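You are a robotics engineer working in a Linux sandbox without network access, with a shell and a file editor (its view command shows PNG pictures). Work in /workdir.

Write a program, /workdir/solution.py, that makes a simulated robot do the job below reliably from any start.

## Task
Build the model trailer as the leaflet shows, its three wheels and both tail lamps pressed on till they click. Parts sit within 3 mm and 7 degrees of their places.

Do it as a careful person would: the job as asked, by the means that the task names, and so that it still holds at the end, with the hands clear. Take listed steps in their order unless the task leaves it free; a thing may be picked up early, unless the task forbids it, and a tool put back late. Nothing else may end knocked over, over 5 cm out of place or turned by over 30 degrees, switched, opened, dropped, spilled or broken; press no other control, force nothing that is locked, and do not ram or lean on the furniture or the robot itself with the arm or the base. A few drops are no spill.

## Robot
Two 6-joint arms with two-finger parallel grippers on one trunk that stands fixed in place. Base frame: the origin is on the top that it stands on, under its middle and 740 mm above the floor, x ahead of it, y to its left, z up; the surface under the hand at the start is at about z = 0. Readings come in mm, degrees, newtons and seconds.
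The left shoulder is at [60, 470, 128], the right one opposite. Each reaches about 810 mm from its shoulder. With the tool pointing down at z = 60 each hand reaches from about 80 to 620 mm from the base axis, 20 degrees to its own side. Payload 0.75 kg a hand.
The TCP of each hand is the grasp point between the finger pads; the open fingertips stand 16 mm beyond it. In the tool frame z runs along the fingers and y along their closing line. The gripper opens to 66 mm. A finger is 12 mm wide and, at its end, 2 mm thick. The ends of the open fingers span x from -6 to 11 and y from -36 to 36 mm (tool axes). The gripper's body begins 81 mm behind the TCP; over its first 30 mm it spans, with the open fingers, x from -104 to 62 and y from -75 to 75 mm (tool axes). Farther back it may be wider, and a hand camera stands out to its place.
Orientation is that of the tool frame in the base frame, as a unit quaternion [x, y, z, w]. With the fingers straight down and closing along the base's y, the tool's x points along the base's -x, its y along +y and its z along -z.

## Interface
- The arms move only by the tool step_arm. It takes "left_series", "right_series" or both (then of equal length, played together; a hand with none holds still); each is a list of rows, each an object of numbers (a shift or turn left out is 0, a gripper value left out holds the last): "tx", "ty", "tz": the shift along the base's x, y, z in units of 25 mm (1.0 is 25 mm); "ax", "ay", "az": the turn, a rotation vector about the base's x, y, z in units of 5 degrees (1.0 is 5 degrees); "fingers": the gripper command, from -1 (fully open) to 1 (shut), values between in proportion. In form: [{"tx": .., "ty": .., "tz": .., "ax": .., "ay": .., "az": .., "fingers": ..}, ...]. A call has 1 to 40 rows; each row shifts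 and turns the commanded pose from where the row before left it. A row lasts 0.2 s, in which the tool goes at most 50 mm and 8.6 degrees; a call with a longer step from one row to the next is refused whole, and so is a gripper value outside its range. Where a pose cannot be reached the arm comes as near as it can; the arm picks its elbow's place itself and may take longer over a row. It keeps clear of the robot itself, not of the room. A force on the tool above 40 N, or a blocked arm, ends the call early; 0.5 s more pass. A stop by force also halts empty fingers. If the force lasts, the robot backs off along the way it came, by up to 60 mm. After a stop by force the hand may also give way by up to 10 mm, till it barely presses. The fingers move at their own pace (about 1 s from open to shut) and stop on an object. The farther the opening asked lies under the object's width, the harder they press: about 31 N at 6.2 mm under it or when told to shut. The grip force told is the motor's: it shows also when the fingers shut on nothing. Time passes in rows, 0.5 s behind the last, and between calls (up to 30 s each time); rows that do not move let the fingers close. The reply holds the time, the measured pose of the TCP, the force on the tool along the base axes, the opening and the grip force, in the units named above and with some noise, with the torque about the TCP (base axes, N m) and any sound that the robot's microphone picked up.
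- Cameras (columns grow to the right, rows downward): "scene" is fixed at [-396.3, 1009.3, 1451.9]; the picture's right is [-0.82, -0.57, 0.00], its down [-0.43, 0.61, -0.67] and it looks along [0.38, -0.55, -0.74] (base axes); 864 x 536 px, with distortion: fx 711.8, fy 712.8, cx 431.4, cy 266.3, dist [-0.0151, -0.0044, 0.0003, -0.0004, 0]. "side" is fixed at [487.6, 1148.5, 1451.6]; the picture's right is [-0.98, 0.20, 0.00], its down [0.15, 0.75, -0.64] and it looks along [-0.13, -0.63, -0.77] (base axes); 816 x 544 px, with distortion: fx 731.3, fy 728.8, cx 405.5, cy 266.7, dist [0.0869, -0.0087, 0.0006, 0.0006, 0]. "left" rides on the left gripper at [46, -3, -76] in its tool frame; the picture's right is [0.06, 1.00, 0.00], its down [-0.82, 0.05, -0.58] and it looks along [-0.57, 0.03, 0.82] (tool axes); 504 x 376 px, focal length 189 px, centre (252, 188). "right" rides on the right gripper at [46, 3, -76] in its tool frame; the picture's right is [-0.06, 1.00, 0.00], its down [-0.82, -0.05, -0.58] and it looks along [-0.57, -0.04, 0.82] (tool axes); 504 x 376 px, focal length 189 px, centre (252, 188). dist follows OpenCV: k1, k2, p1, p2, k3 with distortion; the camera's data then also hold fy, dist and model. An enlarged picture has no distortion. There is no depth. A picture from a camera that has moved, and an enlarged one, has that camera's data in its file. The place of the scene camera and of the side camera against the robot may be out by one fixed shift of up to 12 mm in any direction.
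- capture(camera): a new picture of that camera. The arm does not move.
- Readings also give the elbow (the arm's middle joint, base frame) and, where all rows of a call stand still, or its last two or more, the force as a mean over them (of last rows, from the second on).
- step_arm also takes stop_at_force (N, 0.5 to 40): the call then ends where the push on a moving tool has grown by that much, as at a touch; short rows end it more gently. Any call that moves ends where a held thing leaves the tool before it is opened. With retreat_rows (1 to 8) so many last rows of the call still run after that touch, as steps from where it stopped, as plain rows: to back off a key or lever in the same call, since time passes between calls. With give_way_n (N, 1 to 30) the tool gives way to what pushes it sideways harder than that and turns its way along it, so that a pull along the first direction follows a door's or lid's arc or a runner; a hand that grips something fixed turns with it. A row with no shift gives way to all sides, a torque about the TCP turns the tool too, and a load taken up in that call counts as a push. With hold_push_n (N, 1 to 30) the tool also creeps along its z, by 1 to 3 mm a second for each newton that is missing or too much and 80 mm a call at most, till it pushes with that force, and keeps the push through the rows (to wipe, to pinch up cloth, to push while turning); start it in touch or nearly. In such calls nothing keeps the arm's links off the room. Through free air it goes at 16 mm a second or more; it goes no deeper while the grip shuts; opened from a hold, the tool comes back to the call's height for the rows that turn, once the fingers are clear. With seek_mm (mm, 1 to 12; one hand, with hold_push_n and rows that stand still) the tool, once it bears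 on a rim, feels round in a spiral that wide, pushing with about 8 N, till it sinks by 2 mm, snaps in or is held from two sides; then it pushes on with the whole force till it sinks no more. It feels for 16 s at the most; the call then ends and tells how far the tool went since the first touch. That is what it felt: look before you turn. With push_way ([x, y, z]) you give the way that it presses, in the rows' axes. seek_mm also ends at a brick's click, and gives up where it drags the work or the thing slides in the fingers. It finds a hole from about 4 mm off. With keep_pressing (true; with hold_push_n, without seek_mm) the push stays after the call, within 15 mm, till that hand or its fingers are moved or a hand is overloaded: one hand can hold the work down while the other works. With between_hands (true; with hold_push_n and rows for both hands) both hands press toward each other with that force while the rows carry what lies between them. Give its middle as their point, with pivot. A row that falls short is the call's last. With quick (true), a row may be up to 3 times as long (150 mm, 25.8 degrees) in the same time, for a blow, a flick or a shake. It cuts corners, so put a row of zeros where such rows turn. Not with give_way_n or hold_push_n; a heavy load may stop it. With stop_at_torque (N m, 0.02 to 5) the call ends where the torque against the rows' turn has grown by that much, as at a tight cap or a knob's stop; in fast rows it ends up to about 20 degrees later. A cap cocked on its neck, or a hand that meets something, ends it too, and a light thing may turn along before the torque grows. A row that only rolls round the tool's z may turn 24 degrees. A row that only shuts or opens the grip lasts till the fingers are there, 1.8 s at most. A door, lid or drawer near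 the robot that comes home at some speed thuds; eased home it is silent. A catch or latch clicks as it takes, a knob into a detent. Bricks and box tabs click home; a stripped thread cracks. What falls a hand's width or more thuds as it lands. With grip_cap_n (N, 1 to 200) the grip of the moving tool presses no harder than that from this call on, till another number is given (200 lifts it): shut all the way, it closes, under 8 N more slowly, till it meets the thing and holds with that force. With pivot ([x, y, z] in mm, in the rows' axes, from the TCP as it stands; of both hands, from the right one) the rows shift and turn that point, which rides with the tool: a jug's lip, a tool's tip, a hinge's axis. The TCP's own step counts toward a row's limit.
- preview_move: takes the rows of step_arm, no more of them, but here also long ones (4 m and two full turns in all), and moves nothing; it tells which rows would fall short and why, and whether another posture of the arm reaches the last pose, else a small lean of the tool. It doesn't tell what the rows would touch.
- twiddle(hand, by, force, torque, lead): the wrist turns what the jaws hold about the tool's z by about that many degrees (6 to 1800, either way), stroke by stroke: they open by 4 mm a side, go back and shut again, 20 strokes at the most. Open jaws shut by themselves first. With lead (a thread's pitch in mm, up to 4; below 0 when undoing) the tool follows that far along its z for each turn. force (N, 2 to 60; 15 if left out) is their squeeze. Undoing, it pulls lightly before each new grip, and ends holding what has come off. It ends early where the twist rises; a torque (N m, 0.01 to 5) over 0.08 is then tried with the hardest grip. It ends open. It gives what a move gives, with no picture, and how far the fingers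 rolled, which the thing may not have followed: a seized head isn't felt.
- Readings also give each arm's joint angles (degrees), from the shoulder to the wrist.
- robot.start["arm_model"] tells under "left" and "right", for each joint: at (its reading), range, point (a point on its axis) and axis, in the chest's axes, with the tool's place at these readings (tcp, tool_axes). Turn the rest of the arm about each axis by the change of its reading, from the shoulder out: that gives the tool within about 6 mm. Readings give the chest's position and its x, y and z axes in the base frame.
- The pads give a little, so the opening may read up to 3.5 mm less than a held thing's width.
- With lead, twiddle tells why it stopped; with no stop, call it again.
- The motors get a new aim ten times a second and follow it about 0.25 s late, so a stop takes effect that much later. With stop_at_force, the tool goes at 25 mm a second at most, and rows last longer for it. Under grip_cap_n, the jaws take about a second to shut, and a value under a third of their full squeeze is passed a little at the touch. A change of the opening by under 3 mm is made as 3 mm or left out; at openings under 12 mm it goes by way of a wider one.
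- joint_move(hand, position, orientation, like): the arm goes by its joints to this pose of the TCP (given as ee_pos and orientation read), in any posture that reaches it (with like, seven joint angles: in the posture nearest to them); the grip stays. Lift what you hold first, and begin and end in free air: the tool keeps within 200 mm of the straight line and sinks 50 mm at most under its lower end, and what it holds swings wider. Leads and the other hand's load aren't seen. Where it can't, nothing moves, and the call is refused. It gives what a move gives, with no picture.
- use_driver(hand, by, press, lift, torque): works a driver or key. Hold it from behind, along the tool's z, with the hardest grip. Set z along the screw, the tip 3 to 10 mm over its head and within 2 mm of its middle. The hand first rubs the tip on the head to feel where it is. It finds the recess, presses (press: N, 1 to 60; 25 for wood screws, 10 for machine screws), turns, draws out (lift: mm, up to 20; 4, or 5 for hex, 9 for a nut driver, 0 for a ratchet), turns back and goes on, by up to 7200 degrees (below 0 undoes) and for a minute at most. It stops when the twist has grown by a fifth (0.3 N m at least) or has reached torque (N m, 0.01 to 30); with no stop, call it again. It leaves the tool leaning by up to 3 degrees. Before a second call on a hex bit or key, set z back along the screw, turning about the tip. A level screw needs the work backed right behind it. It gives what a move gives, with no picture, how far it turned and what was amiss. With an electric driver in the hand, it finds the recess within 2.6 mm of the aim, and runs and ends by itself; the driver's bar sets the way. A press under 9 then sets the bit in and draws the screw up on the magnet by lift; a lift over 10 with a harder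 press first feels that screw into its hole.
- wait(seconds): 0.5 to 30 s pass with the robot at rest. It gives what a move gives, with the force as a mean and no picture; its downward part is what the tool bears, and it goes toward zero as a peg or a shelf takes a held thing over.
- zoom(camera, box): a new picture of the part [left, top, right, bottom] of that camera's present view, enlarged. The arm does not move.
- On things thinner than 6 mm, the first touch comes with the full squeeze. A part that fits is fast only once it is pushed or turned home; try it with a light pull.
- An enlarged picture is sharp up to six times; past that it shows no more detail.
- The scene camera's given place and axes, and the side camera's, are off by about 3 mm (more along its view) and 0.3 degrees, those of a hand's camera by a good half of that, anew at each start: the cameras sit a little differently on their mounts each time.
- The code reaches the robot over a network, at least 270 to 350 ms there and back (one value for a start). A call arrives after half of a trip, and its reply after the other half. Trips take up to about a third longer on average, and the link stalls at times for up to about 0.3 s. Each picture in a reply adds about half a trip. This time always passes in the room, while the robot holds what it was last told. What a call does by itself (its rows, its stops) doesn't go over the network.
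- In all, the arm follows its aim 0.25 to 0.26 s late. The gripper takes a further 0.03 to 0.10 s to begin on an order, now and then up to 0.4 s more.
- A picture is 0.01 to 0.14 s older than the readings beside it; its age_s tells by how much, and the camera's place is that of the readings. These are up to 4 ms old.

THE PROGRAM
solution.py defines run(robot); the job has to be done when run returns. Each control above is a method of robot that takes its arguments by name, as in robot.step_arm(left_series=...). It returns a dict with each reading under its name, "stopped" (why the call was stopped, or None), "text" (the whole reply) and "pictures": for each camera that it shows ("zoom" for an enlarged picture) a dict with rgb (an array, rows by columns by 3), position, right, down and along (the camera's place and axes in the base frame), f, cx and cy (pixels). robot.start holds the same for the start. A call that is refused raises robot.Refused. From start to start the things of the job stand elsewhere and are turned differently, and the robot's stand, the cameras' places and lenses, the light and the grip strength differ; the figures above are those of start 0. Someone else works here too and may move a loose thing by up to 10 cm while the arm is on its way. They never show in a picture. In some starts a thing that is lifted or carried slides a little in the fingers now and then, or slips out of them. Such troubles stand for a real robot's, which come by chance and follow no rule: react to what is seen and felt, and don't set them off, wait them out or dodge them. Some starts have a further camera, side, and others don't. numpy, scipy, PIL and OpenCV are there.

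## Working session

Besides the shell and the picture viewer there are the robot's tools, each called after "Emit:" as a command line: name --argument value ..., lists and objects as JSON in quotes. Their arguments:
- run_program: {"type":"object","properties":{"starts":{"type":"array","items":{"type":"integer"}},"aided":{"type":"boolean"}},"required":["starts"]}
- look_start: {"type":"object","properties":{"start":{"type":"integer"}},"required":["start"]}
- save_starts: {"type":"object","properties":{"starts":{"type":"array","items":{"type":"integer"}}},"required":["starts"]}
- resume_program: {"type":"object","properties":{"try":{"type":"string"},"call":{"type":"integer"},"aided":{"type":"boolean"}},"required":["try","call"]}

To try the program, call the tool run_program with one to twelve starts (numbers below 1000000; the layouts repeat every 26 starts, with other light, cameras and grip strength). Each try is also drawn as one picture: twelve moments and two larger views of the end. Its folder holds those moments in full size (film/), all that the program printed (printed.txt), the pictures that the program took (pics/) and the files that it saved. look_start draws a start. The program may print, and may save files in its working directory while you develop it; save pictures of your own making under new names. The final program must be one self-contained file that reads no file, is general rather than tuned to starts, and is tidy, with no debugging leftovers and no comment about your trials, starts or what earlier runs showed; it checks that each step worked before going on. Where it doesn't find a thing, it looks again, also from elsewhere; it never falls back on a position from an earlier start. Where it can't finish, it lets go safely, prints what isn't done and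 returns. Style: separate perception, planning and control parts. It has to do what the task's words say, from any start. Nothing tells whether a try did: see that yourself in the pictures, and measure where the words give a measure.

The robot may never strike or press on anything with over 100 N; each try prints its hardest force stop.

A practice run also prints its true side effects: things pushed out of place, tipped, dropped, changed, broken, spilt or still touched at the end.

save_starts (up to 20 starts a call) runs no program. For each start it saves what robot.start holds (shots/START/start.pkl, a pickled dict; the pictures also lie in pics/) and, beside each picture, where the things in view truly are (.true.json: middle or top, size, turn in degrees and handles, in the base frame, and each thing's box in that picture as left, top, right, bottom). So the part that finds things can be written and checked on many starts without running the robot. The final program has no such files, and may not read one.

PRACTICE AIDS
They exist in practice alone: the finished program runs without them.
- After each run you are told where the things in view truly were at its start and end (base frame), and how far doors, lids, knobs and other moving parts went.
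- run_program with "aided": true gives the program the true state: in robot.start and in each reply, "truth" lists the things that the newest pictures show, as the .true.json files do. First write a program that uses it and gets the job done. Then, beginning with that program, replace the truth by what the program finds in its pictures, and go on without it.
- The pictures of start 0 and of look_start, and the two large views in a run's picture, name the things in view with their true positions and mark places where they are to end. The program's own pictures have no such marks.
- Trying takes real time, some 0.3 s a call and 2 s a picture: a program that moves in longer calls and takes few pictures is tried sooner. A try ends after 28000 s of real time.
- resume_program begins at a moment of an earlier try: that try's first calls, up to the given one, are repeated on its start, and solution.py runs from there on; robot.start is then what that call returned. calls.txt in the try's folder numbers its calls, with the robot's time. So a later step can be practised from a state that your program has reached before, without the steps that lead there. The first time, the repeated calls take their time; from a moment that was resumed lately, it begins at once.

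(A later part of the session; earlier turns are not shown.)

```bash
cd /workdir; cat src/50_handling*
```

```text
# =============================================================================
# Control: the moves of the hands
# =============================================================================

WORK_SPOT = np.array([290., 0., DECK])
# Views of the chassis (bearing, slant, distance, roll) that work all joints of an arm.
CALIBRATION_VIEWS = [(0, 42, 370, 0), (0, 25, 250, 0), (0, 15, 250, 90), (0, 5, 250, 155),
                     (35, 45, 290, 0), (0, 52, 270, 0), (-35, 45, 290, 0), (0, 15, 250, -90)]
# Views of the table (radius and azimuth from the shoulder, slant), the likeliest first.
SURVEY_VIEWS = [(190, 48, 0), (310, 35, 10), (210, -10, 0), (390, 25, 36), (420, 22, 12), (400, 58, 20),
                (320, 80, 25), (500, 30, 30), (500, 70, 30), (450, 0, 30), (200, 30, 20)]


def go(arm, goal, gap=None, floor=115.):
    path = route(arm, goal, floor, [arm.held.points] if arm.held else [])
    if min(hands_apart(arm.calibration.tool(q), arm.other.tool) for q in path) < min(2, hands_apart(arm.tool, arm.other.tool) - 5):
        raise Trouble("the other hand is in the way")
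    arm.follow(path, gap)


def park(arm):
    goal = shift(300, 400 * arm.side, 220) @ DOWN
    if norm(difference(arm.tool, goal)) > 20:
        go(arm, goal)


def watch(arm, point, *coming):
    """Lets an empty hand look at a point, out of the way of the other hand and of the poses that it will come to."""
    goal = lookout(arm, point, [arm.other.tool, *coming])
    if norm(difference(arm.tool, goal)) > 8:
        go(arm, goal, OPEN, 100)


def measure_fingers(arm):
    views = []
    for gap in (20., OPEN):
        arm.grip(gap)
        views.append((look(arm, apply(arm.tool, finger_points(OPEN, (0, 10)))), gap))
    return arm.calibration.fit_fingers(views)


def sight_chassis(scene, arm):
    """Fits of the chassis from the calibration views of one arm."""
    sightings = []
    loose = certainty(20, 5)
    for bearing, slant, distance, roll in CALIBRATION_VIEWS:
        middle = WORK_SPOT if scene.chassis is None else apply(scene.chassis, (-30, 0, DECK))
        goal = within_reach(arm, viewpoint(arm, middle, bearing * arm.side, slant, distance, roll * arm.side))
        if leeway(arm.shoulder, arm.joints(goal)) < 0 or elbow_room(arm, goal) < 25:
            continue
        go(arm, goal, OPEN)
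        if scene.chassis is None:
            view = look(arm, middle + grid(220, 110))
            fit = search_chassis(scene.trailer, view, middle, 160, range(0, 360, 4), loose)
        else:
            view = look(arm, scene.chassis_points(), 5)
            fit = fit_shape(scene.trailer, scene.chassis, [view], loose, 6)
            if fit.support < 0.75:
                centre = apply(scene.chassis, CHASSIS_MIDDLE)
                fit = search_chassis(scene.trailer, view, centre, 130, yaw_of(scene.chassis) + np.arange(-60, 61, 3), loose)
        fit = fit_shape(scene.trailer, fit.T, [view], loose, 1.5)
        trace("sight", arm.name, fit.support, fit.count, view=view, items=[(scene.trailer, fit.T)])
        if fit.support > 0.72 and fit.count > 100:
            sightings.append((arm.calibration, arm.q, view, fit))
            scene.chassis = calibrate(sightings, level(fit.T))[0]
    if sightings:
        arm.cast = complex(np.mean([view.grey() for _, _, view, _ in sightings]))
    return sightings


def calibrate_arms(scene):
    """Learns the errors of both arms from views of their own fingers and of the chassis."""
    sightings = []
    for arm in scene.arms:
        park(arm.other)
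        park(arm)
        if not measure_fingers(arm):
            watch(arm, WORK_SPOT)
            measure_fingers(arm)
        trace("fingers", arm.calibration.camera_shift)
        seen = sight_chassis(scene, arm)
        if len(seen) < 3:
            raise Trouble("the chassis was not seen")
        sightings += seen
    scene.chassis, misfits = calibrate(sightings, scene.chassis)
    trace("calibrated", misfits.round(), scene.chassis[:2, 3], yaw_of(scene.chassis))
    if (misfits > 8).sum() > 1:
        raise Trouble("the views of the chassis do not agree")


def find_stand(scene):
    arm = scene.rig.right
    park(arm.other)
    go(arm, viewpoint(arm, (500, -10, 0), 0, 42, 340, offset=15), OPEN)
    stand = stand_foot(look(arm, lattice((430, 620), (-110, 90), (0,)))) - 5
    scene.rig.room, scene.work_pose = room_shape(stand), work_pose(stand)


def overlook(arm, target, slant):
    """Brings the hand to where it looks down on a target, if it can."""
    if norm(arm.other.tool[:2, 3] - target[:2]) < 350:
        park(arm.other)
    goal = vantage(arm, target, slant, 330)
    if goal is not None:
        go(arm, goal, OPEN)
    return goal is not None


def survey(scene, kinds=KINDS):
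    """Looks over the table with both hands, first where parts were lost, till none of these kinds is missing."""
    def missing():
        return [kind for kind in kinds if missing_parts(scene)[kind]]

    views = [(arm, place * (1, 1, 0), slant, True) for place in scene.last_places[::-1] for slant in (5, 35)
             for arm in sorted(scene.arms, key=lambda a: norm(a.shoulder - place))]
    views += [(arm, apply(shift(*arm.shoulder[:2]) @ rot_z(-azimuth * arm.side), radius * X), slant, False)
              for radius, azimuth, slant in SURVEY_VIEWS for arm in scene.arms[::-1]]
    for arm, target, slant, lost_there in views:
        if missing() and overlook(arm, target, slant):
            around = apply(pose(arm.tool[:3, :3], target), lattice((-110, 110), (-200, 200), (0,)))
            scene.spot(arm, around, missing_parts(scene))
            for kind in missing() if lost_there else ():
                scene.spot_fallen(arm, kind, target)
    if not missing():
        scene.last_places = []


def bring_chassis(scene):
    """Lifts the chassis a little and sets it down in its working pose."""
    for _ in range(4):
        off = difference(scene.chassis, scene.work_pose)
        if norm(off[:2]) < 10 and abs(off[5]) < 5:
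            return
        found = plan_chassis_move(scene, scene.work_pose)
        if not found:
            return
        arm, grasp, poses = found
        trace("bring", arm.name, grasp.width, grasp.T[:3, 2], len(poses), poses[-1][:3, 3], yaw_of(poses[-1]))
        park(arm.other)
        planned = scene.chassis
        go(arm, planned @ grasp.T @ shift(z=-60), OPEN)
        arm.renew_aim()
        seen = scene.track_chassis(arm)
        if norm(difference(planned, scene.chassis)) > 8:
            continue
        arm.grip(pick_opening(grasp))
        arm.line(seen @ grasp.T @ shift(z=-15))
        arm.line(shift(z=-1) @ seen @ grasp.T, step=4)
        arm.grip(0)
        trace("gripped chassis", arm.gap, difference(seen @ grasp.T, arm.tool))
        if abs(arm.gap - grasp.width + 1) < 3:
            hold = inv(scene.chassis) @ arm.tool
            arm.line(poses[0] @ hold, step=3)
            arm.follow([arm.joints(T @ hold) for T in poses[1:]])
            trace("carried", arm.gap, arm.force)
            arm.line(level(poses[-1], -1) @ hold, step=2)
            scene.chassis = level(poses[-1])
        arm.grip(pick_opening(grasp))
        arm.line(arm.tool @ shift(z=-60))
        arm.grip(OPEN)
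        scene.track_chassis(arm)


def close_on(arm, part, grasp):
    """Brings the open fingers round a part and shuts them."""
    goal = part.T @ grasp.T
    arm.line(goal @ shift(z=-22), goal, step=5)
    miss = difference(arm.tool, goal)
    if norm(miss[:3]) > 1:
        arm.inch(arm.tool[:3, 3], miss)
    arm.grip(0)
    trace("gripped", arm.gap, grasp.width, "miss", miss[:3], difference(arm.tool, goal)[:3])
    if not -4 < arm.gap - grasp.width < 1.5:
        raise Trouble(f"the grip missed the {part.kind.name}")
    arm.held = Part(part.kind, grasp.centred(inv(arm.tool) @ part.T), grasp)


def pick(scene, plan):
    part, arm, grasp = plan.part, plan.arm, plan.grasp

    def refit(*earlier):
        view = scene.refit(arm, part, earlier)
        if norm(difference(plan.source @ grasp.T, part.T @ grasp.T)) > 18:
            raise Trouble(f"the {part.kind.name} lies otherwise than it seemed")
        return view

    part.T = plan.source
    go(arm, side_view(scene, arm, part, grasp), OPEN)
    aside = refit()
    arm.line(part.T @ grasp.T @ shift(z=-40), gap=pick_opening(grasp))
    arm.renew_aim()
    refit(aside)
    close_on(arm, part, grasp)
    scene.loose.remove(part)
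    arm.line(shift(z=25) @ arm.tool, step=5)


def hand_over(scene, plan):
    """Holds a part out to the other hand, which takes it."""
    giver, taker, grasp, kind = plan.arm, plan.sequel.arm, plan.sequel.grasp, plan.part.kind
    park(taker)
    go(giver, plan.target @ inv(giver.held.T))
    T = kind.nearest(giver.tool @ giver.held.T, plan.sequel.source)
    go(taker, shift(z=-40) @ T @ grasp.T @ shift(z=-90), OPEN)
    T = scene.locate(taker, kind, T, certainty(8, 4), grid(8, 8, (X, Y, Z)))
    taker.grip(pick_opening(grasp))
    before = T @ grasp.T @ shift(z=-40)
    taker.line(before)
    try:
        close_on(taker, Part(kind, scene.locate(taker, kind, T, certainty(2, 1))), grasp)
    except Trouble:
        taker.grip(pick_opening(grasp))
        taker.line(before)
        raise
    let_go(giver)
    park(giver)


def held_pose(arm, chassis):
    """The held part's pose in the chassis frame."""
    return inv(chassis) @ arm.tool @ arm.held.T


def seat_pose(arm, seat, chassis, out):
    """The tool's pose at which its part is so far out of its seat."""
    return chassis @ seat.nearest(held_pose(arm, chassis)) @ shift(z=out) @ inv(arm.held.T)


def nose_of(arm):
    """The pose of the held part's leading end."""
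    return arm.tool @ arm.held.T @ shift(z=arm.held.kind.nose[0, 2])


def miss_of(arm, seat, chassis):
    """The step across a seat that takes the held part's nose to its mouth, and the gap along it."""
    axis, nose = (chassis @ seat.T)[:3, 2], nose_of(arm)
    miss = difference(nose, seat_pose(arm, seat, chassis, seat.depth) @ inv(arm.tool) @ nose)
    gap = -miss[:3] @ axis
    return miss + np.pad(gap * axis, (0, 3)), gap


def approach(scene, arm, seat, chassis):
    """Brings the held part onto the axis of its seat, and along that to just before the mouth."""
    if way_to_seat(scene, arm, seat) is None:
        raise Trouble(f"the {seat.name} has slid in the fingers")
    gap = 7 if seat.sideways else max(7, miss_of(arm, seat, chassis)[1] - 3)
    chassis = shift(z=1.5 * seat.sideways) @ chassis
    arm.line(*(within_reach(arm, seat_pose(arm, seat, chassis, seat.depth + out)) for out in (gap, 7, 2.5)), step=3)


def line_up(scene, arm, seat):
    """Centres the held part on the mouth of its seat; gives the chassis."""
    for count in range(4):
        chassis = scene.gauge(arm, seat)
        axis, (miss, gap) = (chassis @ seat.T)[:3, 2], miss_of(arm, seat, chassis)
        error = norm(miss[:3]) + abs(miss[3:] @ axis) * RAD * seat.kind.radius
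        trace("align", miss, "gap", gap, "error", error)
        if error > 5 or norm(miss[3:]) > min(5, 2.5 / seat.kind.radius / RAD):
            approach(scene, arm, seat, chassis)
        elif error < 0.7 + 0.2 * count or count == 3:
            break
        else:
            arm.inch(nose_of(arm)[:3, 3], 0.85 * (miss + np.pad((np.clip(gap, 1, 4) - gap) * axis, (0, 3))))
    return chassis


def wiggle(arm, seat, chassis, travel, width, drift=0., rows=24):
    """Steps into a seat that circle ever wider, and at last close in again. An arm that bears down
    on something creeps outward, so they drift toward the shoulder. At a seat in the side they swing
    level and drift downward instead, which keeps the chassis from sliding away."""
    mouth, share = chassis @ seat.T, np.linspace(0, 1, rows + 1)
    size, phase = np.interp(share, (0, 0.1, 0.8, 1), (0, 0.5, 1, 0)), np.arange(rows + 1) * 2 * np.pi / 5
    twist = 0 if seat.kind.round else min(2, 0.6 * width / seat.kind.radius / RAD)
    path = np.stack([width * size * np.cos(phase), width * size * np.sin(phase) * (not seat.sideways), -travel * share,
                     0 * size, 0 * size, twist * size * np.sin(0.7 * phase)], 1) @ np.kron(np.eye(2), mouth[:3, :3].T)
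    path[:, :3] += np.outer(drift * share, -2 * Z if seat.sideways else unit((arm.shoulder - mouth[:3, 3]) * (1, 1, 0)))
    return np.diff(path, axis=0)


def enter(scene, arm, seat):
    """Lines the held part up with the mouth of its seat and wiggles it in a little way; gives the chassis."""
    chassis = scene.gauge(arm, seat)
    for width in (1.2, 1.5, 1.8):
        approach(scene, arm, seat, chassis)
        chassis = line_up(scene, arm, seat)
        for again in range(3):
            miss, gap = miss_of(arm, seat, chassis)
            if not again:
                miss[:3] -= gap * (chassis @ seat.T)[:3, 2]
            elif norm(miss[3:]) > (3.3 if seat.sideways else 6):
                break
            travel, drift = (min(seat.depth, 7), 0.7) if not again else (4, 0.5) if seat.sideways else (1.5, 0)
            arm.inch(nose_of(arm)[:3, 3], miss / 2, miss / 2, *wiggle(arm, seat, chassis, travel, width, drift))
            chassis = scene.gauge(arm, seat)
            trace("ENTER", seat.name, round(10 * width - 12) + again, "sunk", -miss_of(arm, seat, chassis)[1], scene.note[2])
            if seat.has_entered(held_pose(arm, chassis)):
                return chassis
        arm.relax()
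    arm.line(seat_pose(arm, seat, chassis, seat.depth + 7), step=3)
    raise Trouble(f"the {seat.name} would not go in")


def slide_home(scene, arm, seat, chassis):
    """Pushes the part that has entered its seat down till it sits or clicks; gives the chassis."""
    clicks = arm.rig.clicks
    arm.line(seat_pose(arm, seat, chassis, 0), step=3)
    for force in (10, 18, 26, 33) if seat.click else (2, 5):
        arm.play(arm.pushing(seat_pose(arm, seat, chassis, 0), np.outer((0.5, 0.7, 0.85, 1, 1), -force * Z)))
        trace("push", force, arm.force, arm.gap)
        chassis = scene.gauge(arm, seat, entered=not seat.click)
        if arm.rig.clicks > clicks if seat.click else seat.offset(held_pose(arm, chassis))[2] < 1:
            break
    arm.relax()
    if not seat.has_entered(held_pose(arm, chassis)) and arm.rig.clicks == clicks:
        raise Trouble(f"the {seat.name} has missed its seat")
    return chassis


def let_go(arm):
    """Opens the fingers a little, draws them off and opens them wide."""
    gap = drop_opening(arm.held.grasp) if arm.held else arm.gap + 5
    arm.held = None
    arm.grip(gap)
    arm.line(within_reach(arm, arm.tool @ shift(z=-42)), step=5)
    arm.grip(OPEN)


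def set_down(scene, arm, target):
    """Sets the held part on the table at this pose."""
    goal = target @ inv(arm.held.T)
    park(arm.other)
    go(arm, shift(z=25) @ goal)
    arm.line(shift(z=-1.5) @ goal, step=3)
    scene.loose.append(Part(arm.held.kind, target))
    let_go(arm)


def hover(scene, arm, seat):
    """Carries the held part to above its seat, even if the chassis is moved meanwhile."""
    held = arm.held
    for _ in range(3):
        planned, target = scene.chassis, way_to_seat(scene, arm, seat)
        if target is None:
            break
        mouth = target @ shift(z=seat.depth + 7 - seat.short)
        lift = np.clip(TRAILER_TOP + 7 - apply(mouth, held.kind.points)[:, 2].min(), 10, 55)
        above, seated = within_reach(arm, shift(z=lift) @ mouth @ inv(held.T)), target @ inv(held.T)
        sight = target[:3, 3] + 15 * Z, above, seated, seated @ shift(z=-42)
        if arm.tool[1, 3] * arm.side > -40:
            watch(arm.other, *sight)
        else:
            park(arm.other)
        go(arm, above)
        watch(arm.other, *sight)
        arm.renew_aim()
        arm.outlook, arm.other.outlook = np.eye(4), scene.track_chassis(arm.other) @ inv(scene.chassis)
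        if norm(difference(planned, scene.chassis)) < 8:
            return
    raise Trouble(f"the hand cannot bring the {seat.name} to its place")


def check_click(scene, arm, seat, heard=False):
    """Inspects a part that was pressed. A click may go unheard, and two may sound as one, so the depth counts too."""
    scene.inspect(arm, seat)
    if heard or seat.offset(scene.mounted[seat])[2] < seat.click:
        scene.clicked.add(seat)


def put_on(scene, arm, seat):
    hover(scene, arm, seat)
    clicks = arm.rig.clicks
    chassis = enter(scene, arm, seat)
    if seat.sideways:
        arm.inch(nose_of(arm)[:3, 3], *wiggle(arm, seat, chassis, seat.offset(held_pose(arm, chassis))[2] - 2, 0.5, rows=8))
    else:
        chassis = slide_home(scene, arm, seat, chassis)
    scene.mount(seat, held_pose(arm, chassis))
    let_go(arm)
    if seat.click and not seat.sideways:
        check_click(scene, arm, seat, arm.rig.clicks > clicks)
    else:
        scene.inspect(arm, seat)


def press_down(scene, seat):
    """Presses on the top of a part with shut fingertips."""
    top = scene.mounted[seat] @ shift(z=seat.kind.points[:, 2].max())
    ways = [(ease(arm, T, (4, 6), scene.obstacles(T[:3, 3]), 0, []), arm, inv(scene.chassis) @ T)
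            for arm in scene.arms for yaw in range(0, 360, 90)
            for T in [scene.chassis @ shift(*top[:3, 3]) @ rot_z(yaw) @ DOWN @ shift(-PINCH[0], 0, -TIP - 5)]]
    _, arm, above = max(ways, key=lambda way: way[0])
    watch(arm.other, apply(scene.chassis, top[:3, 3]), scene.chassis @ above, shift(z=40) @ scene.chassis @ above)
    go(arm, shift(z=40) @ scene.chassis @ above, OPEN)
    arm.renew_aim()
    planned, chassis = scene.chassis, scene.track_chassis(arm)
    if norm(difference(planned, chassis)) > 15:
        raise Trouble("the chassis was moved")
    arm.grip(30 if seat.kind is WHEEL else 4)
    arm.line(shift(z=10) @ chassis @ above, chassis @ above, step=5)
    clicks = arm.rig.clicks
    for force in (12, 20, 28):
        arm.play(arm.pushing(shift(z=-6) @ chassis @ above, np.outer((0.3, 0.5, 0.7, 0.85, 1, 1), -force * Z)))
        trace("press", force, arm.force, difference(chassis @ above, arm.tool), view=look(arm.other, apply(arm.tool, PINCH), 30))
        if arm.rig.clicks > clicks:
            break
    arm.relax()
    arm.line(shift(z=40) @ chassis @ above, step=5)
    arm.grip(OPEN)
    check_click(scene, arm, seat, arm.rig.clicks > clicks)
    if seat not in scene.clicked:
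        raise Trouble(f"the {seat.name} did not click")


def thumb_pose(point, way, slant):
    """The tool pose whose fingertips touch a point, leaning so far toward a level way."""
    return shift(*point) @ rot_z(np.arctan2(way[1], way[0]) / RAD) @ rot_y(-slant) @ DOWN @ shift(2, 0, -TIP)


def press_wheels(scene):
    """Presses the two side wheels on between the hands."""
    rig = scene.rig
    seats, goals, ways = {}, {}, {}
    for arm in scene.arms:
        seat = seats[arm] = max(LEAFLET[0], key=lambda s: (scene.chassis @ s.T)[1, 3] * arm.side)
        wheel = scene.chassis @ scene.mounted[seat]
        ways[arm] = -(scene.chassis @ seat.T)[:3, 2]
        go(arm, thumb_pose(apply(wheel, 25 * Z), ways[arm], 32), 34)
        arm.renew_aim()
    for arm in scene.arms:
        wheel = scene.locate(arm, WHEEL, scene.chassis @ scene.mounted[seats[arm]], certainty(3, 0.5))
        goals[arm] = thumb_pose(apply(wheel, 10 * Z), ways[arm], 32)
        arm.line(shift(*-2 * ways[arm]) @ goals[arm], step=3)
    last, clicks = 0, rig.clicks
    for force in (8, 16, 21, 25, 29, 34):
        rig.step({arm: arm.rows(arm.pushing(goals[arm], np.outer(np.linspace(last, force, 6)[1:], ways[arm] - 0.06 * Z)))
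                  for arm in scene.arms})
        last = force
        trace("squeeze", force, *[x for arm in scene.arms for x in (arm.force, difference(goals[arm], arm.tool)[:3])], rig.clicks)
        if rig.clicks - clicks >= (2 if force < 29 else 1):
            break
    rig.step({arm: arm.rows(arm.pushing(goals[arm], np.outer(np.linspace(last, -3, 6)[1:], ways[arm]))) for arm in scene.arms})
    for arm in scene.arms:
        arm.line(shift(*-25 * ways[arm]) @ goals[arm], step=5)
    for arm in scene.arms:
        watch(arm, apply(scene.chassis, DECK * Z))
    for arm in scene.arms:
        arm.outlook = scene.track_chassis(arm) @ inv(scene.chassis)
    for arm in scene.arms:
        check_click(scene, arm, seats[arm], rig.clicks - clicks > 1)
    if not scene.clicked.issuperset(seats.values()):
        raise Trouble("a side wheel did not click")
```

```bash
cd /workdir; cat src/30_eyes* src/14_parts*
```

```text
# =============================================================================
# Perception: keeping track of the chassis and the parts with the hand cameras
# =============================================================================

class Trouble(Exception):
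    """A step did not work out as it should."""


class Part:
    """A part with its pose: on the table, or in the tool frame while it is held."""

    def __init__(self, kind, T, grasp=None):
        self.kind, self.T, self.grasp = kind, T, grasp

    @property
    def middle(self):
        return apply(self.T, self.kind.middle)

    @property
    def points(self):
        return apply(self.T, self.kind.points[::len(self.kind.points) // 60 + 1])


def hand_screens(tool, gap, margin):
    """The parts of a hand that may stand between a camera and a thing."""
    return [(FINGERS[side], tool @ shift(0, side * gap / 2), margin) for side in FINGERS] + [(HAND, tool, 2)]


def look(arm, points, margin=0., screens=()):
    """An enlarged picture of the hand camera that holds these points and a margin (mm) round them."""
    camera = arm.lens.moved(arm.tool @ arm.calibration.mount)
    size = np.array([camera.width, camera.height], float)
    around = np.reshape(points, (-1, 1, 3)) + margin * grid(1, 1, camera.T[:3, :2].T)
    pixels = np.clip(camera.project(around.reshape(-1, 3)), 0, size)
    half = size * np.clip(((np.ptp(pixels, axis=0) + 12) / size).max(), 1 / 6, 1) / 2
    middle = np.clip((pixels.min(0) + pixels.max(0)) / 2, half, size - half)
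    box = np.round(np.concatenate([middle - half, middle + half])).tolist()
    view = View(arm.rig.call("zoom", camera=arm.name, box=box)["pictures"]["zoom"], arm.cast)
    hands = hand_screens(arm.tool, arm.gap + 2.6, 0.6) + hand_screens(arm.other.tool, arm.other.gap, 1.2)
    return view.moved(arm.tool @ arm.calibration.mount, hands + list(screens))


def fit_guided(seat, T, views):
    """Fits a part near T, in the chassis frame, as one that can only slide along its seat."""
    start = seat.nearest(T) @ shift(z=seat.offset(T)[2])
    return fit_shape(seat.kind.shape, start, views, certainty((0.3, 0.3, 2), 0.3, seat.T), 2.5)


ON_TABLE = certainty((20, 20, 2), (0.4, 0.4, 10))
TABLE_CELLS = lattice(range(70, 500, 10), range(-320, 321, 10), (0,))
TABLE_GREY = (-180, 180), (0, 0.2), (45, 300)


class Scene:
    """What is known of the things on the table: the trailer as built so far, and the loose parts."""

    def __init__(self, rig):
        self.rig, self.arms = rig, rig.arms
        self.chassis = self.work_pose = None
        self.trailer = CHASSIS
        self.mounted, self.clicked = {}, set()
        self.loose, self.last_places = [], []
        self.bareness = np.zeros(len(TABLE_CELLS))

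    def mount(self, seat, T):
        """Notes a part as sitting at T in the chassis frame, or with None as gone from its seat."""
        self.mounted = {s: U for s, U in {**self.mounted, seat: T}.items() if U is not None}
        self.trailer = Shape().add(CHASSIS)
        for s, U in self.mounted.items():
            self.trailer.add(s.kind.shape, s.nearest(U) if s.holds(U) else U, s.kind is RACK)

    def forget(self, part):
        self.loose.remove(part)
        self.last_places.append(part.middle)

    def obstacles(self, near, but=None):
        parts = [(p.kind.shape, p.T) for p in self.loose if p is not but and norm(p.middle - near) < 130 + p.kind.radius]
        return parts + [(self.trailer, self.chassis)]

    def screens(self, near, but=None):
        return [(shape, T, 0.5) for shape, T in self.obstacles(near, but)] + self.held_screens()

    def held_screens(self):
        return [(arm.held.kind.shape, arm.tool @ arm.held.T, 1.5) for arm in self.arms if arm.held]

    def chassis_points(self):
        return apply(self.chassis, CHASSIS.surface()[::20])

    def track_chassis(self, arm):
        """Finds the chassis anew in a picture of this arm."""
        view = look(arm, self.chassis_points(), 5, self.held_screens())
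        fit = fit_shape(self.trailer, self.chassis, [view], ON_TABLE, 6)
        centre, yaw = apply(self.chassis, CHASSIS_MIDDLE), yaw_of(self.chassis)
        for reach, swing in ((25, 9), (130, 60)):
            if fit.support < 0.74:
                if reach > 50:
                    view = look(arm, centre + grid(220, 110), 0, self.held_screens())
                found = search_chassis(self.trailer, view, centre, reach, yaw + np.arange(-swing, swing + 1, 3), ON_TABLE)
                fit = max(fit, found, key=lambda f: f.score)
        trace("track", arm.name, fit.support, fit.count, difference(self.chassis, fit.T), view=view, items=[(self.trailer, fit.T)])
        if fit.support < (0.5 if norm(difference(self.chassis, fit.T)) < 6 else 0.62) or fit.count < 60:
            raise Trouble("the chassis was not seen")
        self.chassis = level(fit.T)
        return fit.T

    def spot(self, arm, points, wanted):
        """Adds the loose parts that this arm's camera shows round these points, up to so many of each kind."""
        def known():
            return [(p.kind.shape, p.T, 0.5) for p in self.loose] + [(self.trailer, self.chassis, 0.), (arm.rig.room, np.eye(4), 0.)]

        view = look(arm, points, 0, known())
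        free = open_pixels(view)
        for kind, count in wanted.items():
            for place, lie in (blob_places if kind.shape.telltale else outline_places)(kind, view, free) if count else ():
                if not count or any(p.kind.shape.clearance(apply(inv(p.T), [place]))[0] < 3 for p in self.loose):
                    continue
                close = look(arm, place, 1.15 * kind.radius + 10, known())
                fit = identify(kind, close, place, lie)
                good = convincing(kind, fit, close) and arm.rig.room.clearance(apply(fit.T, kind.points)).min() > -15
                trace("found" if good else "nofind", kind.name, fit.support, apply(fit.T, kind.middle), fit.T[2, :3], view=close, items=[(kind.shape, fit.T)])
                if good:
                    self.loose.append(Part(kind, fit.T))
                    count -= 1
        trace("survey", arm.name, view=view)
        pixels = view.project(TABLE_CELLS)[None]
        seen = view.shows(pixels) * sample(open_pixels(view.moved(view.T, view.screens + known())), pixels)
        self.bareness += (seen * (2 * sample(view.mask(TABLE_GREY), pixels) - 1))[0]

    def spot_fallen(self, arm, kind, point):
        """Adds a part that has fallen near this point, maybe on the trailer or aslant, if this arm's camera shows it."""
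        alike = [(s.kind.shape, self.chassis @ T, 0.5) for s, T in self.mounted.items() if s.kind.shape.colour == kind.shape.colour]
        view = look(arm, point + grid(130, 65), 0, alike + [(p.kind.shape, p.T, 0.5) for p in self.loose])
        blobs = [place for place, _ in blob_places(kind, view, open_pixels(view))]
        for place in sorted(blobs, key=lambda place: norm(place - point))[:2] + [point]:
            close = look(arm, place, 1.8 * kind.radius + 10, self.screens(place))
            fits = [fit for fit in identify_fallen(kind, close, place) if self.has_room(kind, fit.T)]
            fit = max(fits, key=lambda f: f.score * convincing(kind, f, close), default=Fit(np.eye(4)))
            trace("fallen", kind.name, fit.count and convincing(kind, fit, close), fit.support, apply(fit.T, kind.middle), fit.T[2, :3], view=close, items=[(kind.shape, fit.T)], dump=place)
            if convincing(kind, fit, close):
                self.loose.append(Part(kind, fit.T))
                return

    def has_room(self, kind, T):
        """Whether a part could be about at T, for the table and the trailer."""
        points = apply(T, kind.points)
        return points[:, 2].min() > -15 and np.mean(self.trailer.clearance(apply(inv(self.chassis), points)) < 1.5) < 0.7

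    def refit(self, arm, part, earlier=()):
        """Fits a part anew from close by, along with earlier views; one that is not there is forgotten."""
        view = look(arm, part.points, 8, self.screens(part.middle, part))
        shape, close_by = part.kind.shape, certainty((3, 3, 0.1), (0.1, 0.1, 3))
        fit = fit_resting(part.kind, part.T, [*earlier, view], 6)
        if earlier:
            fit = fit_shape(shape, fit.T, [view], close_by, 2)
        if norm(fit.T[:3, 3] - part.T[:3, 3]) > 5:
            fit = fit_shape(shape, part.T, [view], close_by, 3).unless(fit)
        for lie in (part.T, None):
            if fit.support < 0.72:
                fit = fit.unless(identify(part.kind, view, part.middle, lie))
        trace("refit", part.kind.name, fit.support, difference(part.T, fit.T), "bottom", apply(fit.T, part.kind.points)[:, 2].min(), view=view, items=[(part.kind.shape, fit.T)])
        if fit.support < 0.5:
            self.forget(part)
            raise Trouble(f"the {part.kind.name} is not where it was seen")
        part.T = part.kind.nearest(fit.T, part.T)
        return view

    def locate(self, arm, kind, T, prior, shifts=()):
        """The pose of a part near T as this arm sees it, without a view of the chassis."""
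        view = look(arm, apply(T, kind.points), 12, [(CHASSIS, self.chassis, 0.)])
        fit = seek_shape(kind.shape, T, [view], prior, shifts)
        trace("locate", kind.name, fit.support, difference(T, fit.T), view=view, items=[(kind.shape, fit.T)])
        if fit.support < 0.5:
            raise Trouble(f"the {kind.name} is not where it was expected")
        return fit.T

    def register(self, arm, seat, points, screens):
        """A close picture of these points, with its camera placed in the chassis frame."""
        around = apply(self.chassis, seat.T[:3, 3] * (0.7, 0.4, 0) + grid(80, 80) + DECK * Z)
        views = [look(arm, around, 10), look(arm, points, 8)]
        fit = seek_shape(self.trailer, arm.outlook @ self.chassis, views, ON_TABLE, grid(9, 6), 0.76, screens)
        if fit.support < 0.55:
            trace("register failed", arm.name, fit.support, fit.count, views=views, items=[(self.trailer, fit.T)])
            raise Trouble("the chassis was not seen")
        to_chassis = inv(fit.T)
        hands = [(shape, to_chassis @ T, grow) for shape, T, grow in views[1].screens]
        view = views[1].moved(to_chassis @ views[1].T, hands + [(self.trailer, np.eye(4), 0.)])
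        view.doubt = 0.3
        return view, fit

    def stereo(self, arm, seat, points, screens):
        """Views of these points from both hands in the chassis frame, and the chassis as this arm sees it."""
        (far, by_other), (near, by_own) = (self.register(a, seat, points, screens) for a in (arm.other, arm))
        self.note = (np.array([by_other.support, by_own.support]), "moved", difference(arm.other.outlook @ self.chassis, by_other.T)[[0, 1, 5]], "cams", difference(by_other.T, by_own.T)[[0, 1, 2, 5]])
        self.chassis = level(by_own.T)
        arm.outlook, arm.other.outlook = by_own.T @ inv(self.chassis), by_other.T @ inv(self.chassis)
        return [far, near], by_own.T

    def gauge(self, arm, seat, entered=False):
        """Measures how the arm holds its part, near or in its seat; gives the chassis as this arm sees it."""
        held = arm.held
        points = np.vstack([apply(arm.tool, held.points), apply(self.chassis, seat.T[:3, 3])])
        views, chassis = self.stereo(arm, seat, points, self.held_screens())
        tool = inv(chassis) @ arm.tool
        pinch = apply(tool @ held.T, held.grasp.point)
        slips = [difference(tool @ held.T, shift(*pinch + way) @ turn(angle * tool[:3, 1]) @ shift(*-pinch) @ tool @ held.T)
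                 for angle in (0, -12, 12, -28, 28) for way in grid(7, 7, (tool[:3, 0], tool[:3, 2]))]
        prior = certainty((3, 1, 3), (0.8, 5, 0.8), tool)
        fit = seek_shape(held.kind.shape, tool @ held.T, views, prior, slips, 0.72)
        if entered:
            fit = fit_guided(seat, tool @ held.T, views).unless(fit, 0.12)
        trace("gauge", fit.support, "off", seat.offset(fit.T), "inhand", difference(held.T, inv(tool) @ fit.T), *self.note,
              views=views, items=[(self.trailer, np.eye(4)), (held.kind.shape, fit.T)], dump=(tool, held.T))
        if fit.support < 0.45:
            raise Trouble(f"the {held.kind.name} was not seen in the fingers")
        held.T = held.kind.nearest(inv(tool) @ fit.T, held.T)
        held.grasp = held.grasp.slid(held.T)
        return chassis

    def inspect(self, arm, seat):
        """Measures how the part in a seat sits; one that is not there is forgotten."""
        shape, T = seat.kind.shape, self.mounted[seat]
        self.mount(seat, None)
        try:
            views, _ = self.stereo(arm, seat, apply(self.chassis @ T, seat.kind.points), [(shape, self.chassis @ T, 1.5)])
        finally:
            self.mount(seat, T)
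        fit = fit_guided(seat, T, views)
        free = seek_shape(shape, T, views, certainty(3, 3), grid(5, 5, (X, Y, Z)), 0.74)
        trace("inspect", seat.name, fit.support, "off", seat.offset(fit.T), free.support, seat.offset(free.T), self.note[0], views=views, items=[(self.trailer, np.eye(4)), (seat.kind.shape, fit.T)])
        fit = fit.unless(free)
        self.mount(seat, fit.T if fit.support > 0.45 else None)
        if seat not in self.mounted:
            self.last_places.append(apply(self.chassis, T[:3, 3]))
            raise Trouble(f"the {seat.name} is not in its place")


# =============================================================================
# The loose parts. Each frame lies in the middle of the underside; a wheel's lies
# in the middle of the tyre, with the stub pointing down.
# =============================================================================

def rounded(length, width, height, rounding, seam=None):
    s = Shape(1.2, smooth=True)
    lo, hi = np.array([-length / 2, -width / 2, 0]), np.array([length / 2, width / 2, height])
    s.box_edges(lo, hi, rounding)
    s.block(lo + 0.25 * rounding, hi - 0.25 * rounding)
    for T in (np.eye(4), rot_z(180)) if seam else ():
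        s.line((hi[0], lo[1] + rounding, seam), (hi[0], hi[1] - rounding, seam), X, X, kind=GROOVE, T=T, weight=0.5)
        s.line((lo[0] + rounding, hi[1], seam), (hi[0] - rounding, hi[1], seam), Y, Y, kind=GROOVE, T=T, weight=0.5)
    return s


def wheel_shape():
    s = Shape(1.5, smooth=True, clarity=0.8)
    s.tint = DARKER
    s.rod(26, -8.5, 8.5)
    for face in (1, -1):
        s.ring(26, face * 8.8, face, 1, 0.1, weight=0.5)
        for T in map(rot_z, range(0, 360, 45)):
            s.block((17, -8, 0), (20, 8, 9.9), T @ rot_x(90 - 90 * face))
            s.line((18, -7.5, face * 10.1), (18, 7.5, face * 10.1), unit((1, 0, 4 * face)), unit((-1, 0, 4 * face)), T=T, weight=0.5)
    s.tint = LIGHTER
    s.ring(13.25, 9.4, kind=PAINT, weight=1.5)
    s.ring(13, -8.4, -1, kind=PAINT, weight=1.5)
    s.tint = STEEL
    s.rod(2.1, -21, -12, weight=0.5)
    s.ring(2.1, -21, -1, 1, 0.5, weight=0.5)
    return s


def mudguard_shape():
    s = Shape(1.5, clarity=0.88)
    s.box((-18, -12, 14), (18, 12, 18), 0.1, "-x +x")
    top, foot = np.array([18, 0, 18]), np.array([32.3, 0, 4])
    slope = unit(foot - top)
    for M in mirrors(sy=(1,)):
        s.box((32.3, -12, 0), (46, 12, 4), 0.2, "-x", M)
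        s.ring(2.95, 4, 1, -1, 0.1, T=M @ shift(39))
        s.box((0, -12, -4), (norm(foot - top), 12, 0), 0.1, "-x +x",
              M @ pose(np.array([slope, Y, np.cross(slope, Y)]).T, top))
        s.line(top - 12 * Y, top + 12 * Y, Z, np.cross(slope, Y), T=M)
    return s


def lamp_shape():
    s = Shape(1.2, smooth=True)
    s.box_edges((-5.9, -8.9, 0), (5.9, 8.9, 10), 1.2, "+z")
    s.box_edges((-6.2, -9, 10), (6.2, 9, 15.2), 2.4, "-z")
    s.block((-5.6, -8.6, 0.4), (5.6, 8.6, 14.5))
    for T in (np.eye(4), rot_z(180)):
        s.line((5.8, -7, 9.9), (5.8, 7, 9.9), X, X, kind=GROOVE, T=T, weight=0.5)
        s.line((-4, 8.6, 9.9), (4, 8.6, 9.9), Y, Y, kind=GROOVE, T=T, weight=0.5)
        s.line((2.4, -4.4, 0), (2.4, 4.4, 0), -Z, -Z, kind=PAINT, T=T)
        s.line((-2.4, 4.4, 0), (2.4, 4.4, 0), -Z, -Z, kind=PAINT, T=T)
    return s


def can_shape():
    s = rounded(14, 29, 34.4, 3)
    s.clarity = 0.88
    s.box((-1.3, -8.7, 37.4), (1.3, 8.7, 39.5), 0.7, weight=0.5)
    return s


def bottle_shape():
    s = Shape(1.2, smooth=True, clarity=0.82)
    s.rod(10, 0, 25)
    s.drum(7, 0, 31)
    s.ring(10, 33, 1, 1, 8.6)
    s.tint = ANY
    s.ring(10, 0, -1, 1, 1, weight=0.5)
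    s.rod(2.9, 33, 37)
    s.ring(2.9, 38, 1, 1, 0.3)
    return s


def rack_shape():
    s = Shape(2.5, clarity=0.85)
    for M in mirrors():
        s.box((-6, -6, 0), (6, 6, 8), 0.7, "-x -y", M @ shift(75, 43))
        s.ring(3, 8, 1, -1, 0.2, T=M @ shift(75, 43))
        s.box((29, 25.5, 8), (39, 29, 13), 0.5, "", M, 0.5)
        s.box((35.5, 10, 8), (39, 20, 13), 0.5, "", M, 0.5)
    for y in (-43, 43):
        s.box((-69, y - 5, 0), (69, y + 5, 8), 0.8, "-x +x")
    for x in (-75, -34, 0, 34, 75):
        s.box((x - 5, -38, 0), (x + 5, 38, 8), 0.8, "-y +y")
    return s


def board_shape(length):
    s = Shape(1.5)
    s.box((-length / 2, -2, 0), (length / 2, 2, 32), 0.8)
    s.edges[np.abs(s.edges[:, 4]) > 0.9, 14] = 5
    s.edges[np.abs(s.edges[:, 5]) > 0.9, 14] = 2
    return s


def tent_shape():
    s = rounded(70, 50, 20.4, 3.8)
    s.tint = ANY
    for x in (-19.05, -16.85, 16.85, 19.05):
        s.line((x, -8, 20.4), (x, 8, 20.4), Z, Z, kind=PAINT, weight=2)
    return s


class Kind:
    """A sort of part. Its colour holds the ranges of hue, saturation and brightness; its telltale
    is the share of these that nothing round it has. A grip is a point between the fingertips, the
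    closing axis and the width there. The part stays put with one of its ups pointing upward."""

    def __init__(self, name, shape, colour, grips, ups=(Z,), turns=2, telltale=True):
        self.name, self.shape, self.grips = name, shape, grips
        shape.colour, shape.telltale = colour, colour if telltale is True else telltale
        self.symmetries = [rot_z(360 * k / turns) for k in range(turns)]
        self.round = shape.round = turns > 2
        self.points = shape.surface()
        self.nose = self.points[self.points[:, 2] < self.points[:, 2].min() + 0.5]
        self.middle = (self.points.min(0) + self.points.max(0)) / 2
        self.radius = np.linalg.norm(self.points - self.middle, axis=1).max()
        self.rests = [shift(z=-(self.points @ up).min()) @ aligning(up, Z) for up in ups]

    def nearest(self, T, other):
        """The pose that looks like T and is turned least from another."""
        if self.round:
            return pose((aligning(other[:3, 2], T[:3, 2]) @ other)[:3, :3], T[:3, 3])
        return min((T @ S for S in self.symmetries), key=lambda U: norm(difference(U, other)[3:]))


WOOD, PLANKS = ((24, 44), (0.42, 0.9), (25, 300)), ((27, 41), (0.59, 0.85), (25, 300))
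WHEEL = Kind("wheel", wheel_shape(), ((-180, 180), (0, 0.22), (0, 70)),
             [((0, 0, 0), Y, 52.4), ((18, 0, 0), Z, 20)], (X, -Z, unit((0.45, 0, 1))), 24)
MUDGUARD = Kind("mudguard", mudguard_shape(), ((60, 130), (0.12, 0.9), (15, 300)),
                [((0, 0, 16), Y, 24), ((38, 0, 2), Y, 24), ((39, 6, 2), Z, 4), ((39, -6, 2), Z, 4)], (Z, Y, -Z))
LAMP = Kind("tail lamp", lamp_shape(), ((10, 48), (0.4, 9), (15, 300)),
            [((0, 0, 10.5), Y, 18), ((1.5, 0, 10.5), Y, 18), ((2.8, 0, 10.5), Y, 18), ((2.8, 0, 5), Y, 18), ((0, 0, 8), X, 12),
             ((0, 4, 9), X, 12), ((6.5, 0, 9), Y, 18, 2), ((8, 0, 9), Y, 18, 4), ((0, 9, 9), X, 12, 2), ((0, 11, 9), X, 12, 4)],
            (Z, X, Y, -Z), telltale=((20, 45), (0.75, 9), (15, 300)))
CHEST = Kind("tool chest", rounded(44, 28, 24, 1.6, 18.3), ((45, 65), (0.7, 9), (15, 300)),
             [((0, 0, 15), Y, 28), ((0, 0, 15), X, 44)], (Z, Y, X))
CAN = Kind("jerry can", can_shape(), ((-20, 18), (0.4, 9), (15, 300)),
           [((0, 0, 25), Y, 29), ((2, 0, 25), Y, 29), ((0, 0, 25), X, 14)], (Z, X, Y))
BOTTLE = Kind("gas bottle", bottle_shape(), ((-180, -60), (0.1, 9), (15, 300)), [((0, 0, 20), Y, 20)], (Z, X), 24,
              ((-170, -100), (0.3, 9), (15, 300)))
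BOARD_GRIPS = [((0, 0, 22), Y, 4), ((30, 3.8, 16), Z, 32), ((-30, 3.8, 16), Z, 32)]
LONG_BOARD = Kind("long board", board_shape(139), WOOD, BOARD_GRIPS, (Z, Y), telltale=PLANKS)
SHORT_BOARD = Kind("short board", board_shape(75), WOOD, BOARD_GRIPS, (Z, Y), telltale=PLANKS)
RACK = Kind("roof rack", rack_shape(), ((-180, 180), (0, 0.2), (40, 300)), [((0, 0, 5), X, 10), ((0, 0, 6), X, 10)], telltale=None)
TENT = Kind("tent case", tent_shape(), ((28, 60), (0.15, 0.5), (35, 300)), [((0, 0, 12), Y, 50)], telltale=None)
BOARDS = (LONG_BOARD, SHORT_BOARD)
KINDS = (WHEEL, MUDGUARD, LAMP, CHEST, CAN, BOTTLE, RACK, TENT, *BOARDS)
```

```bash
cd /workdir; cat dev/o.sh; dev/o.sh 26 108 "inspect|DROP|DONE|TROUBLE" 170 | head -70
```

```text
#!/bin/bash
# o.sh run start [grep pattern] [width]
grep -v "joints allow\|CHECKPOINT" /workdir/runs/$(printf %03d $1)_start$2/out.txt | grep -E "${3:-.}" | sed -E 's/ +/ /g; s/\[ /[/g; s/ \]/]/g; s/([^0-9])0\./\1./g' | cut -c1-${4:-170}
#165 286s inspect left wheel 1.03 off [.02 -.39 2.68 -.07 -.22 -.] 1.04 [.02 -.41 2.69 -.08 -.31 -.] [.92 .94] [ov68]
#206 355s inspect right wheel .92 off [-.13 .68 4.2 -1.09 .03 .] 1.05 [-.22 .84 3.88 -2.38 -.13 .] [.84 .9] [ov76]
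#229 396s inspect left wheel 1.00 off [-.1 -.06 .3 . .03 -.] 1.00 [-.11 -.08 .29 .01 .05 -.] [.9 .92] [ov81]
#233 396s inspect right wheel 1.06 off [-.1 .08 .44 .05 -.03 -.] 1.06 [-.1 .09 .43 .06 -.05 .] [.95 .85] [ov82]
#233 396s DONE left wheel True wall 472 cpu 49 pics 131
#249 433s DROP mudguard row 10/16 [211. 123. 153.] gap .0 [ov85]
#249 433s TROUBLE dropped by the test
#308 520s inspect left mudguard .90 off [.3 .09 -.2 .31 -.04 .11] .90 [.31 .11 -.2 .4 -.05 .12] [.92 .92] [ov97]
#356 592s inspect right mudguard .92 off [-.22 .49 -.06 .27 -.12 .1] .92 [-.22 .52 -.06 .38 -.12 .1] [.88 .92] [ov106]
#356 592s DONE left mudguard True wall 665 cpu 57 pics 191
#373 637s DROP tail lamp row 6/22 [256. -304. 164.] gap .0 [ov109]
#373 637s TROUBLE dropped by the test
#436 734s inspect left tail lamp .92 off [.02 -. .03 .04 -. .02] .93 [.23 .06 .09 .43 -1.15 -.4] [.95 .83] [ov122]
#498 815s inspect right tail lamp .95 off [.08 .03 .09 .03 -.07 .04] .95 [.11 .05 .09 .18 -.34 .03] [.93 .79] [ov134]
#498 815s DONE left tail lamp True wall 964 cpu 75 pics 267
#513 846s DROP tool chest row 15/20 [266. -14. 148.] gap .0 [ov137]
#513 846s TROUBLE dropped by the test
#571 934s inspect tool chest .92 off [-.15 .52 .08 .21 .1 .01] .92 [-.19 .63 .07 .55 .22 .02] [.93 .88] [ov149]
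#571 934s DONE tool chest True wall 1138 cpu 80 pics 300
#587 965s DROP jerry can row 10/24 [226. -83. 188.] gap .0 [ov152]
#587 965s TROUBLE dropped by the test
#655 1064s inspect left jerry can 1.04 off [.05 .07 -.75 . .3 .27] 1.05 [.02 .08 -.73 .08 .4 .39] [.88 .88] [ov166]
#697 1130s inspect gas bottle 1.07 off [-.01 -.16 .27 .04 .06 -.] 1.08 [-.02 -.23 .27 -.13 .09 .] [.89 .86] [ov174]
#706 1159s TROUBLE the grip missed the jerry can
#816 1382s inspect right jerry can .96 off [.01 -.32 -.79 .15 .1 -.09] .96 [-.04 -.27 -.76 .46 .25 -.19] [.85 .91] [ov194]
#816 1382s DONE left jerry can True wall 1846 cpu 135 pics 408
#832 1449s DROP wheel row 27/40 [208. 269. 146.] gap .0 [ov197]
#832 1449s TROUBLE dropped by the test
#910 1611s inspect spare wheel .98 off [-.05 .13 .38 -.13 -.06 -.] .98 [-.05 .13 .38 -.16 -.07 -.] [.88 .81] [ov212]
#910 1611s DONE spare wheel True wall 2317 cpu 242 pics 447
#973 1700s inspect left side board .57 off [-.14 -.42 18.12 .02 -.93 -.01] .86 [.65 -.3 20.5 .29 -3.43 -.] [.86 .78] [ov224]
#1030 1770s inspect left side board .93 off [-.49 .34 24.02 .33 .01 .03] .93 [-.51 .47 24.04 .57 .01 .03] [.88 .82] [ov235]
#1082 1836s inspect left side board .93 off [-.49 .37 24.07 .26 .01 .02] .93 [-.5 .46 24.08 .44 .01 .02] [.87 .82] [ov245]
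#1135 1905s inspect left side board .91 off [-.41 .37 24.04 .35 .01 .] .92 [-.42 .5 24.06 .6 .01 .01] [.88 .81] [ov255]
#1187 1973s inspect left side board .93 off [-.52 .36 24.04 .31 .02 .] .94 [-.53 .47 24.06 .52 .02 .01] [.87 .82] [ov265]
#1234 2037s inspect left side board .91 off [-.53 .35 24.04 .3 .02 .01] .91 [-.55 .47 24.06 .51 .03 .01] [.88 .82] [ov274]
#1287 2105s inspect left side board .93 off [-.52 .49 24.13 .27 -. .02] .93 [-.54 .62 24.15 .49 -. .02] [.87 .8] [ov284]
#1335 2172s inspect left side board .93 off [-.47 .47 24.13 .31 .02 .02] .94 [-.48 .6 24.15 .54 .02 .03] [.88 .77] [ov293]
#1382 2234s inspect left side board .94 off [-.53 .46 24.1 .3 .03 -.01] .94 [-.54 .58 24.12 .52 .03 -.01] [.86 .79] [ov302]
#1439 2305s inspect left side board .93 off [-.5 .35 24.04 .31 .03 -.] .94 [-.51 .46 24.06 .5 .03 .] [.86 .8] [ov313]
#1486 2367s inspect left side board .93 off [-.21 .29 24.1 .21 .03 .07] .94 [-.21 .37 24.11 .36 .03 .08] [.87 .81] [ov322]
#1548 2439s inspect left side board .93 off [-.53 .42 24.09 .26 -.01 .04] .93 [-.55 .54 24.11 .47 -.01 .04] [.85 .79] [ov334]
#1554 2454s DONE left side board False wall 3411 cpu 293 pics 827
#1596 2514s inspect front end board .76 off [-.28 .28 .05 -.08 -.14 -.17] .75 [-.3 .3 .03 -.04 -.14 -.19] [.84 .84] [ov342]
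#1637 2572s inspect rear end board .75 off [-.13 -.27 .26 .06 .03 .] .76 [.11 -.36 .57 .03 -.36 -.06] [.81 .83] [ov350]
#1637 2572s DONE front end board True wall 3542 cpu 300 pics 873
#1654 2611s DROP roof rack row 11/18 [343. -81. 141.] gap .0 [ov353]
#1654 2611s TROUBLE dropped by the test
#1730 2728s TROUBLE the chassis was not seen
#1840 2922s inspect roof rack .94 off [.48 .4 -.09 -.18 . .05] .94 [.48 .4 -.09 -.18 . .06] [.71 .72] [ov387]
#1840 2922s DONE roof rack True wall 4003 cpu 335 pics 976
#1843 2935s TROUBLE the long board lies otherwise than it seemed
#1867 2984s DROP tent case row 18/26 [313. -70. 163.] gap .0 [ov392]
#1867 2984s TROUBLE dropped by the test
#1930 3083s inspect tent case .86 off [-.14 -.04 .07 .18 .29 .05] .87 [-.16 -.03 .07 .26 .35 .06] [.87 .83] [ov405]
#1930 3083s DONE tent case True wall 4212 cpu 347 pics 1015
```

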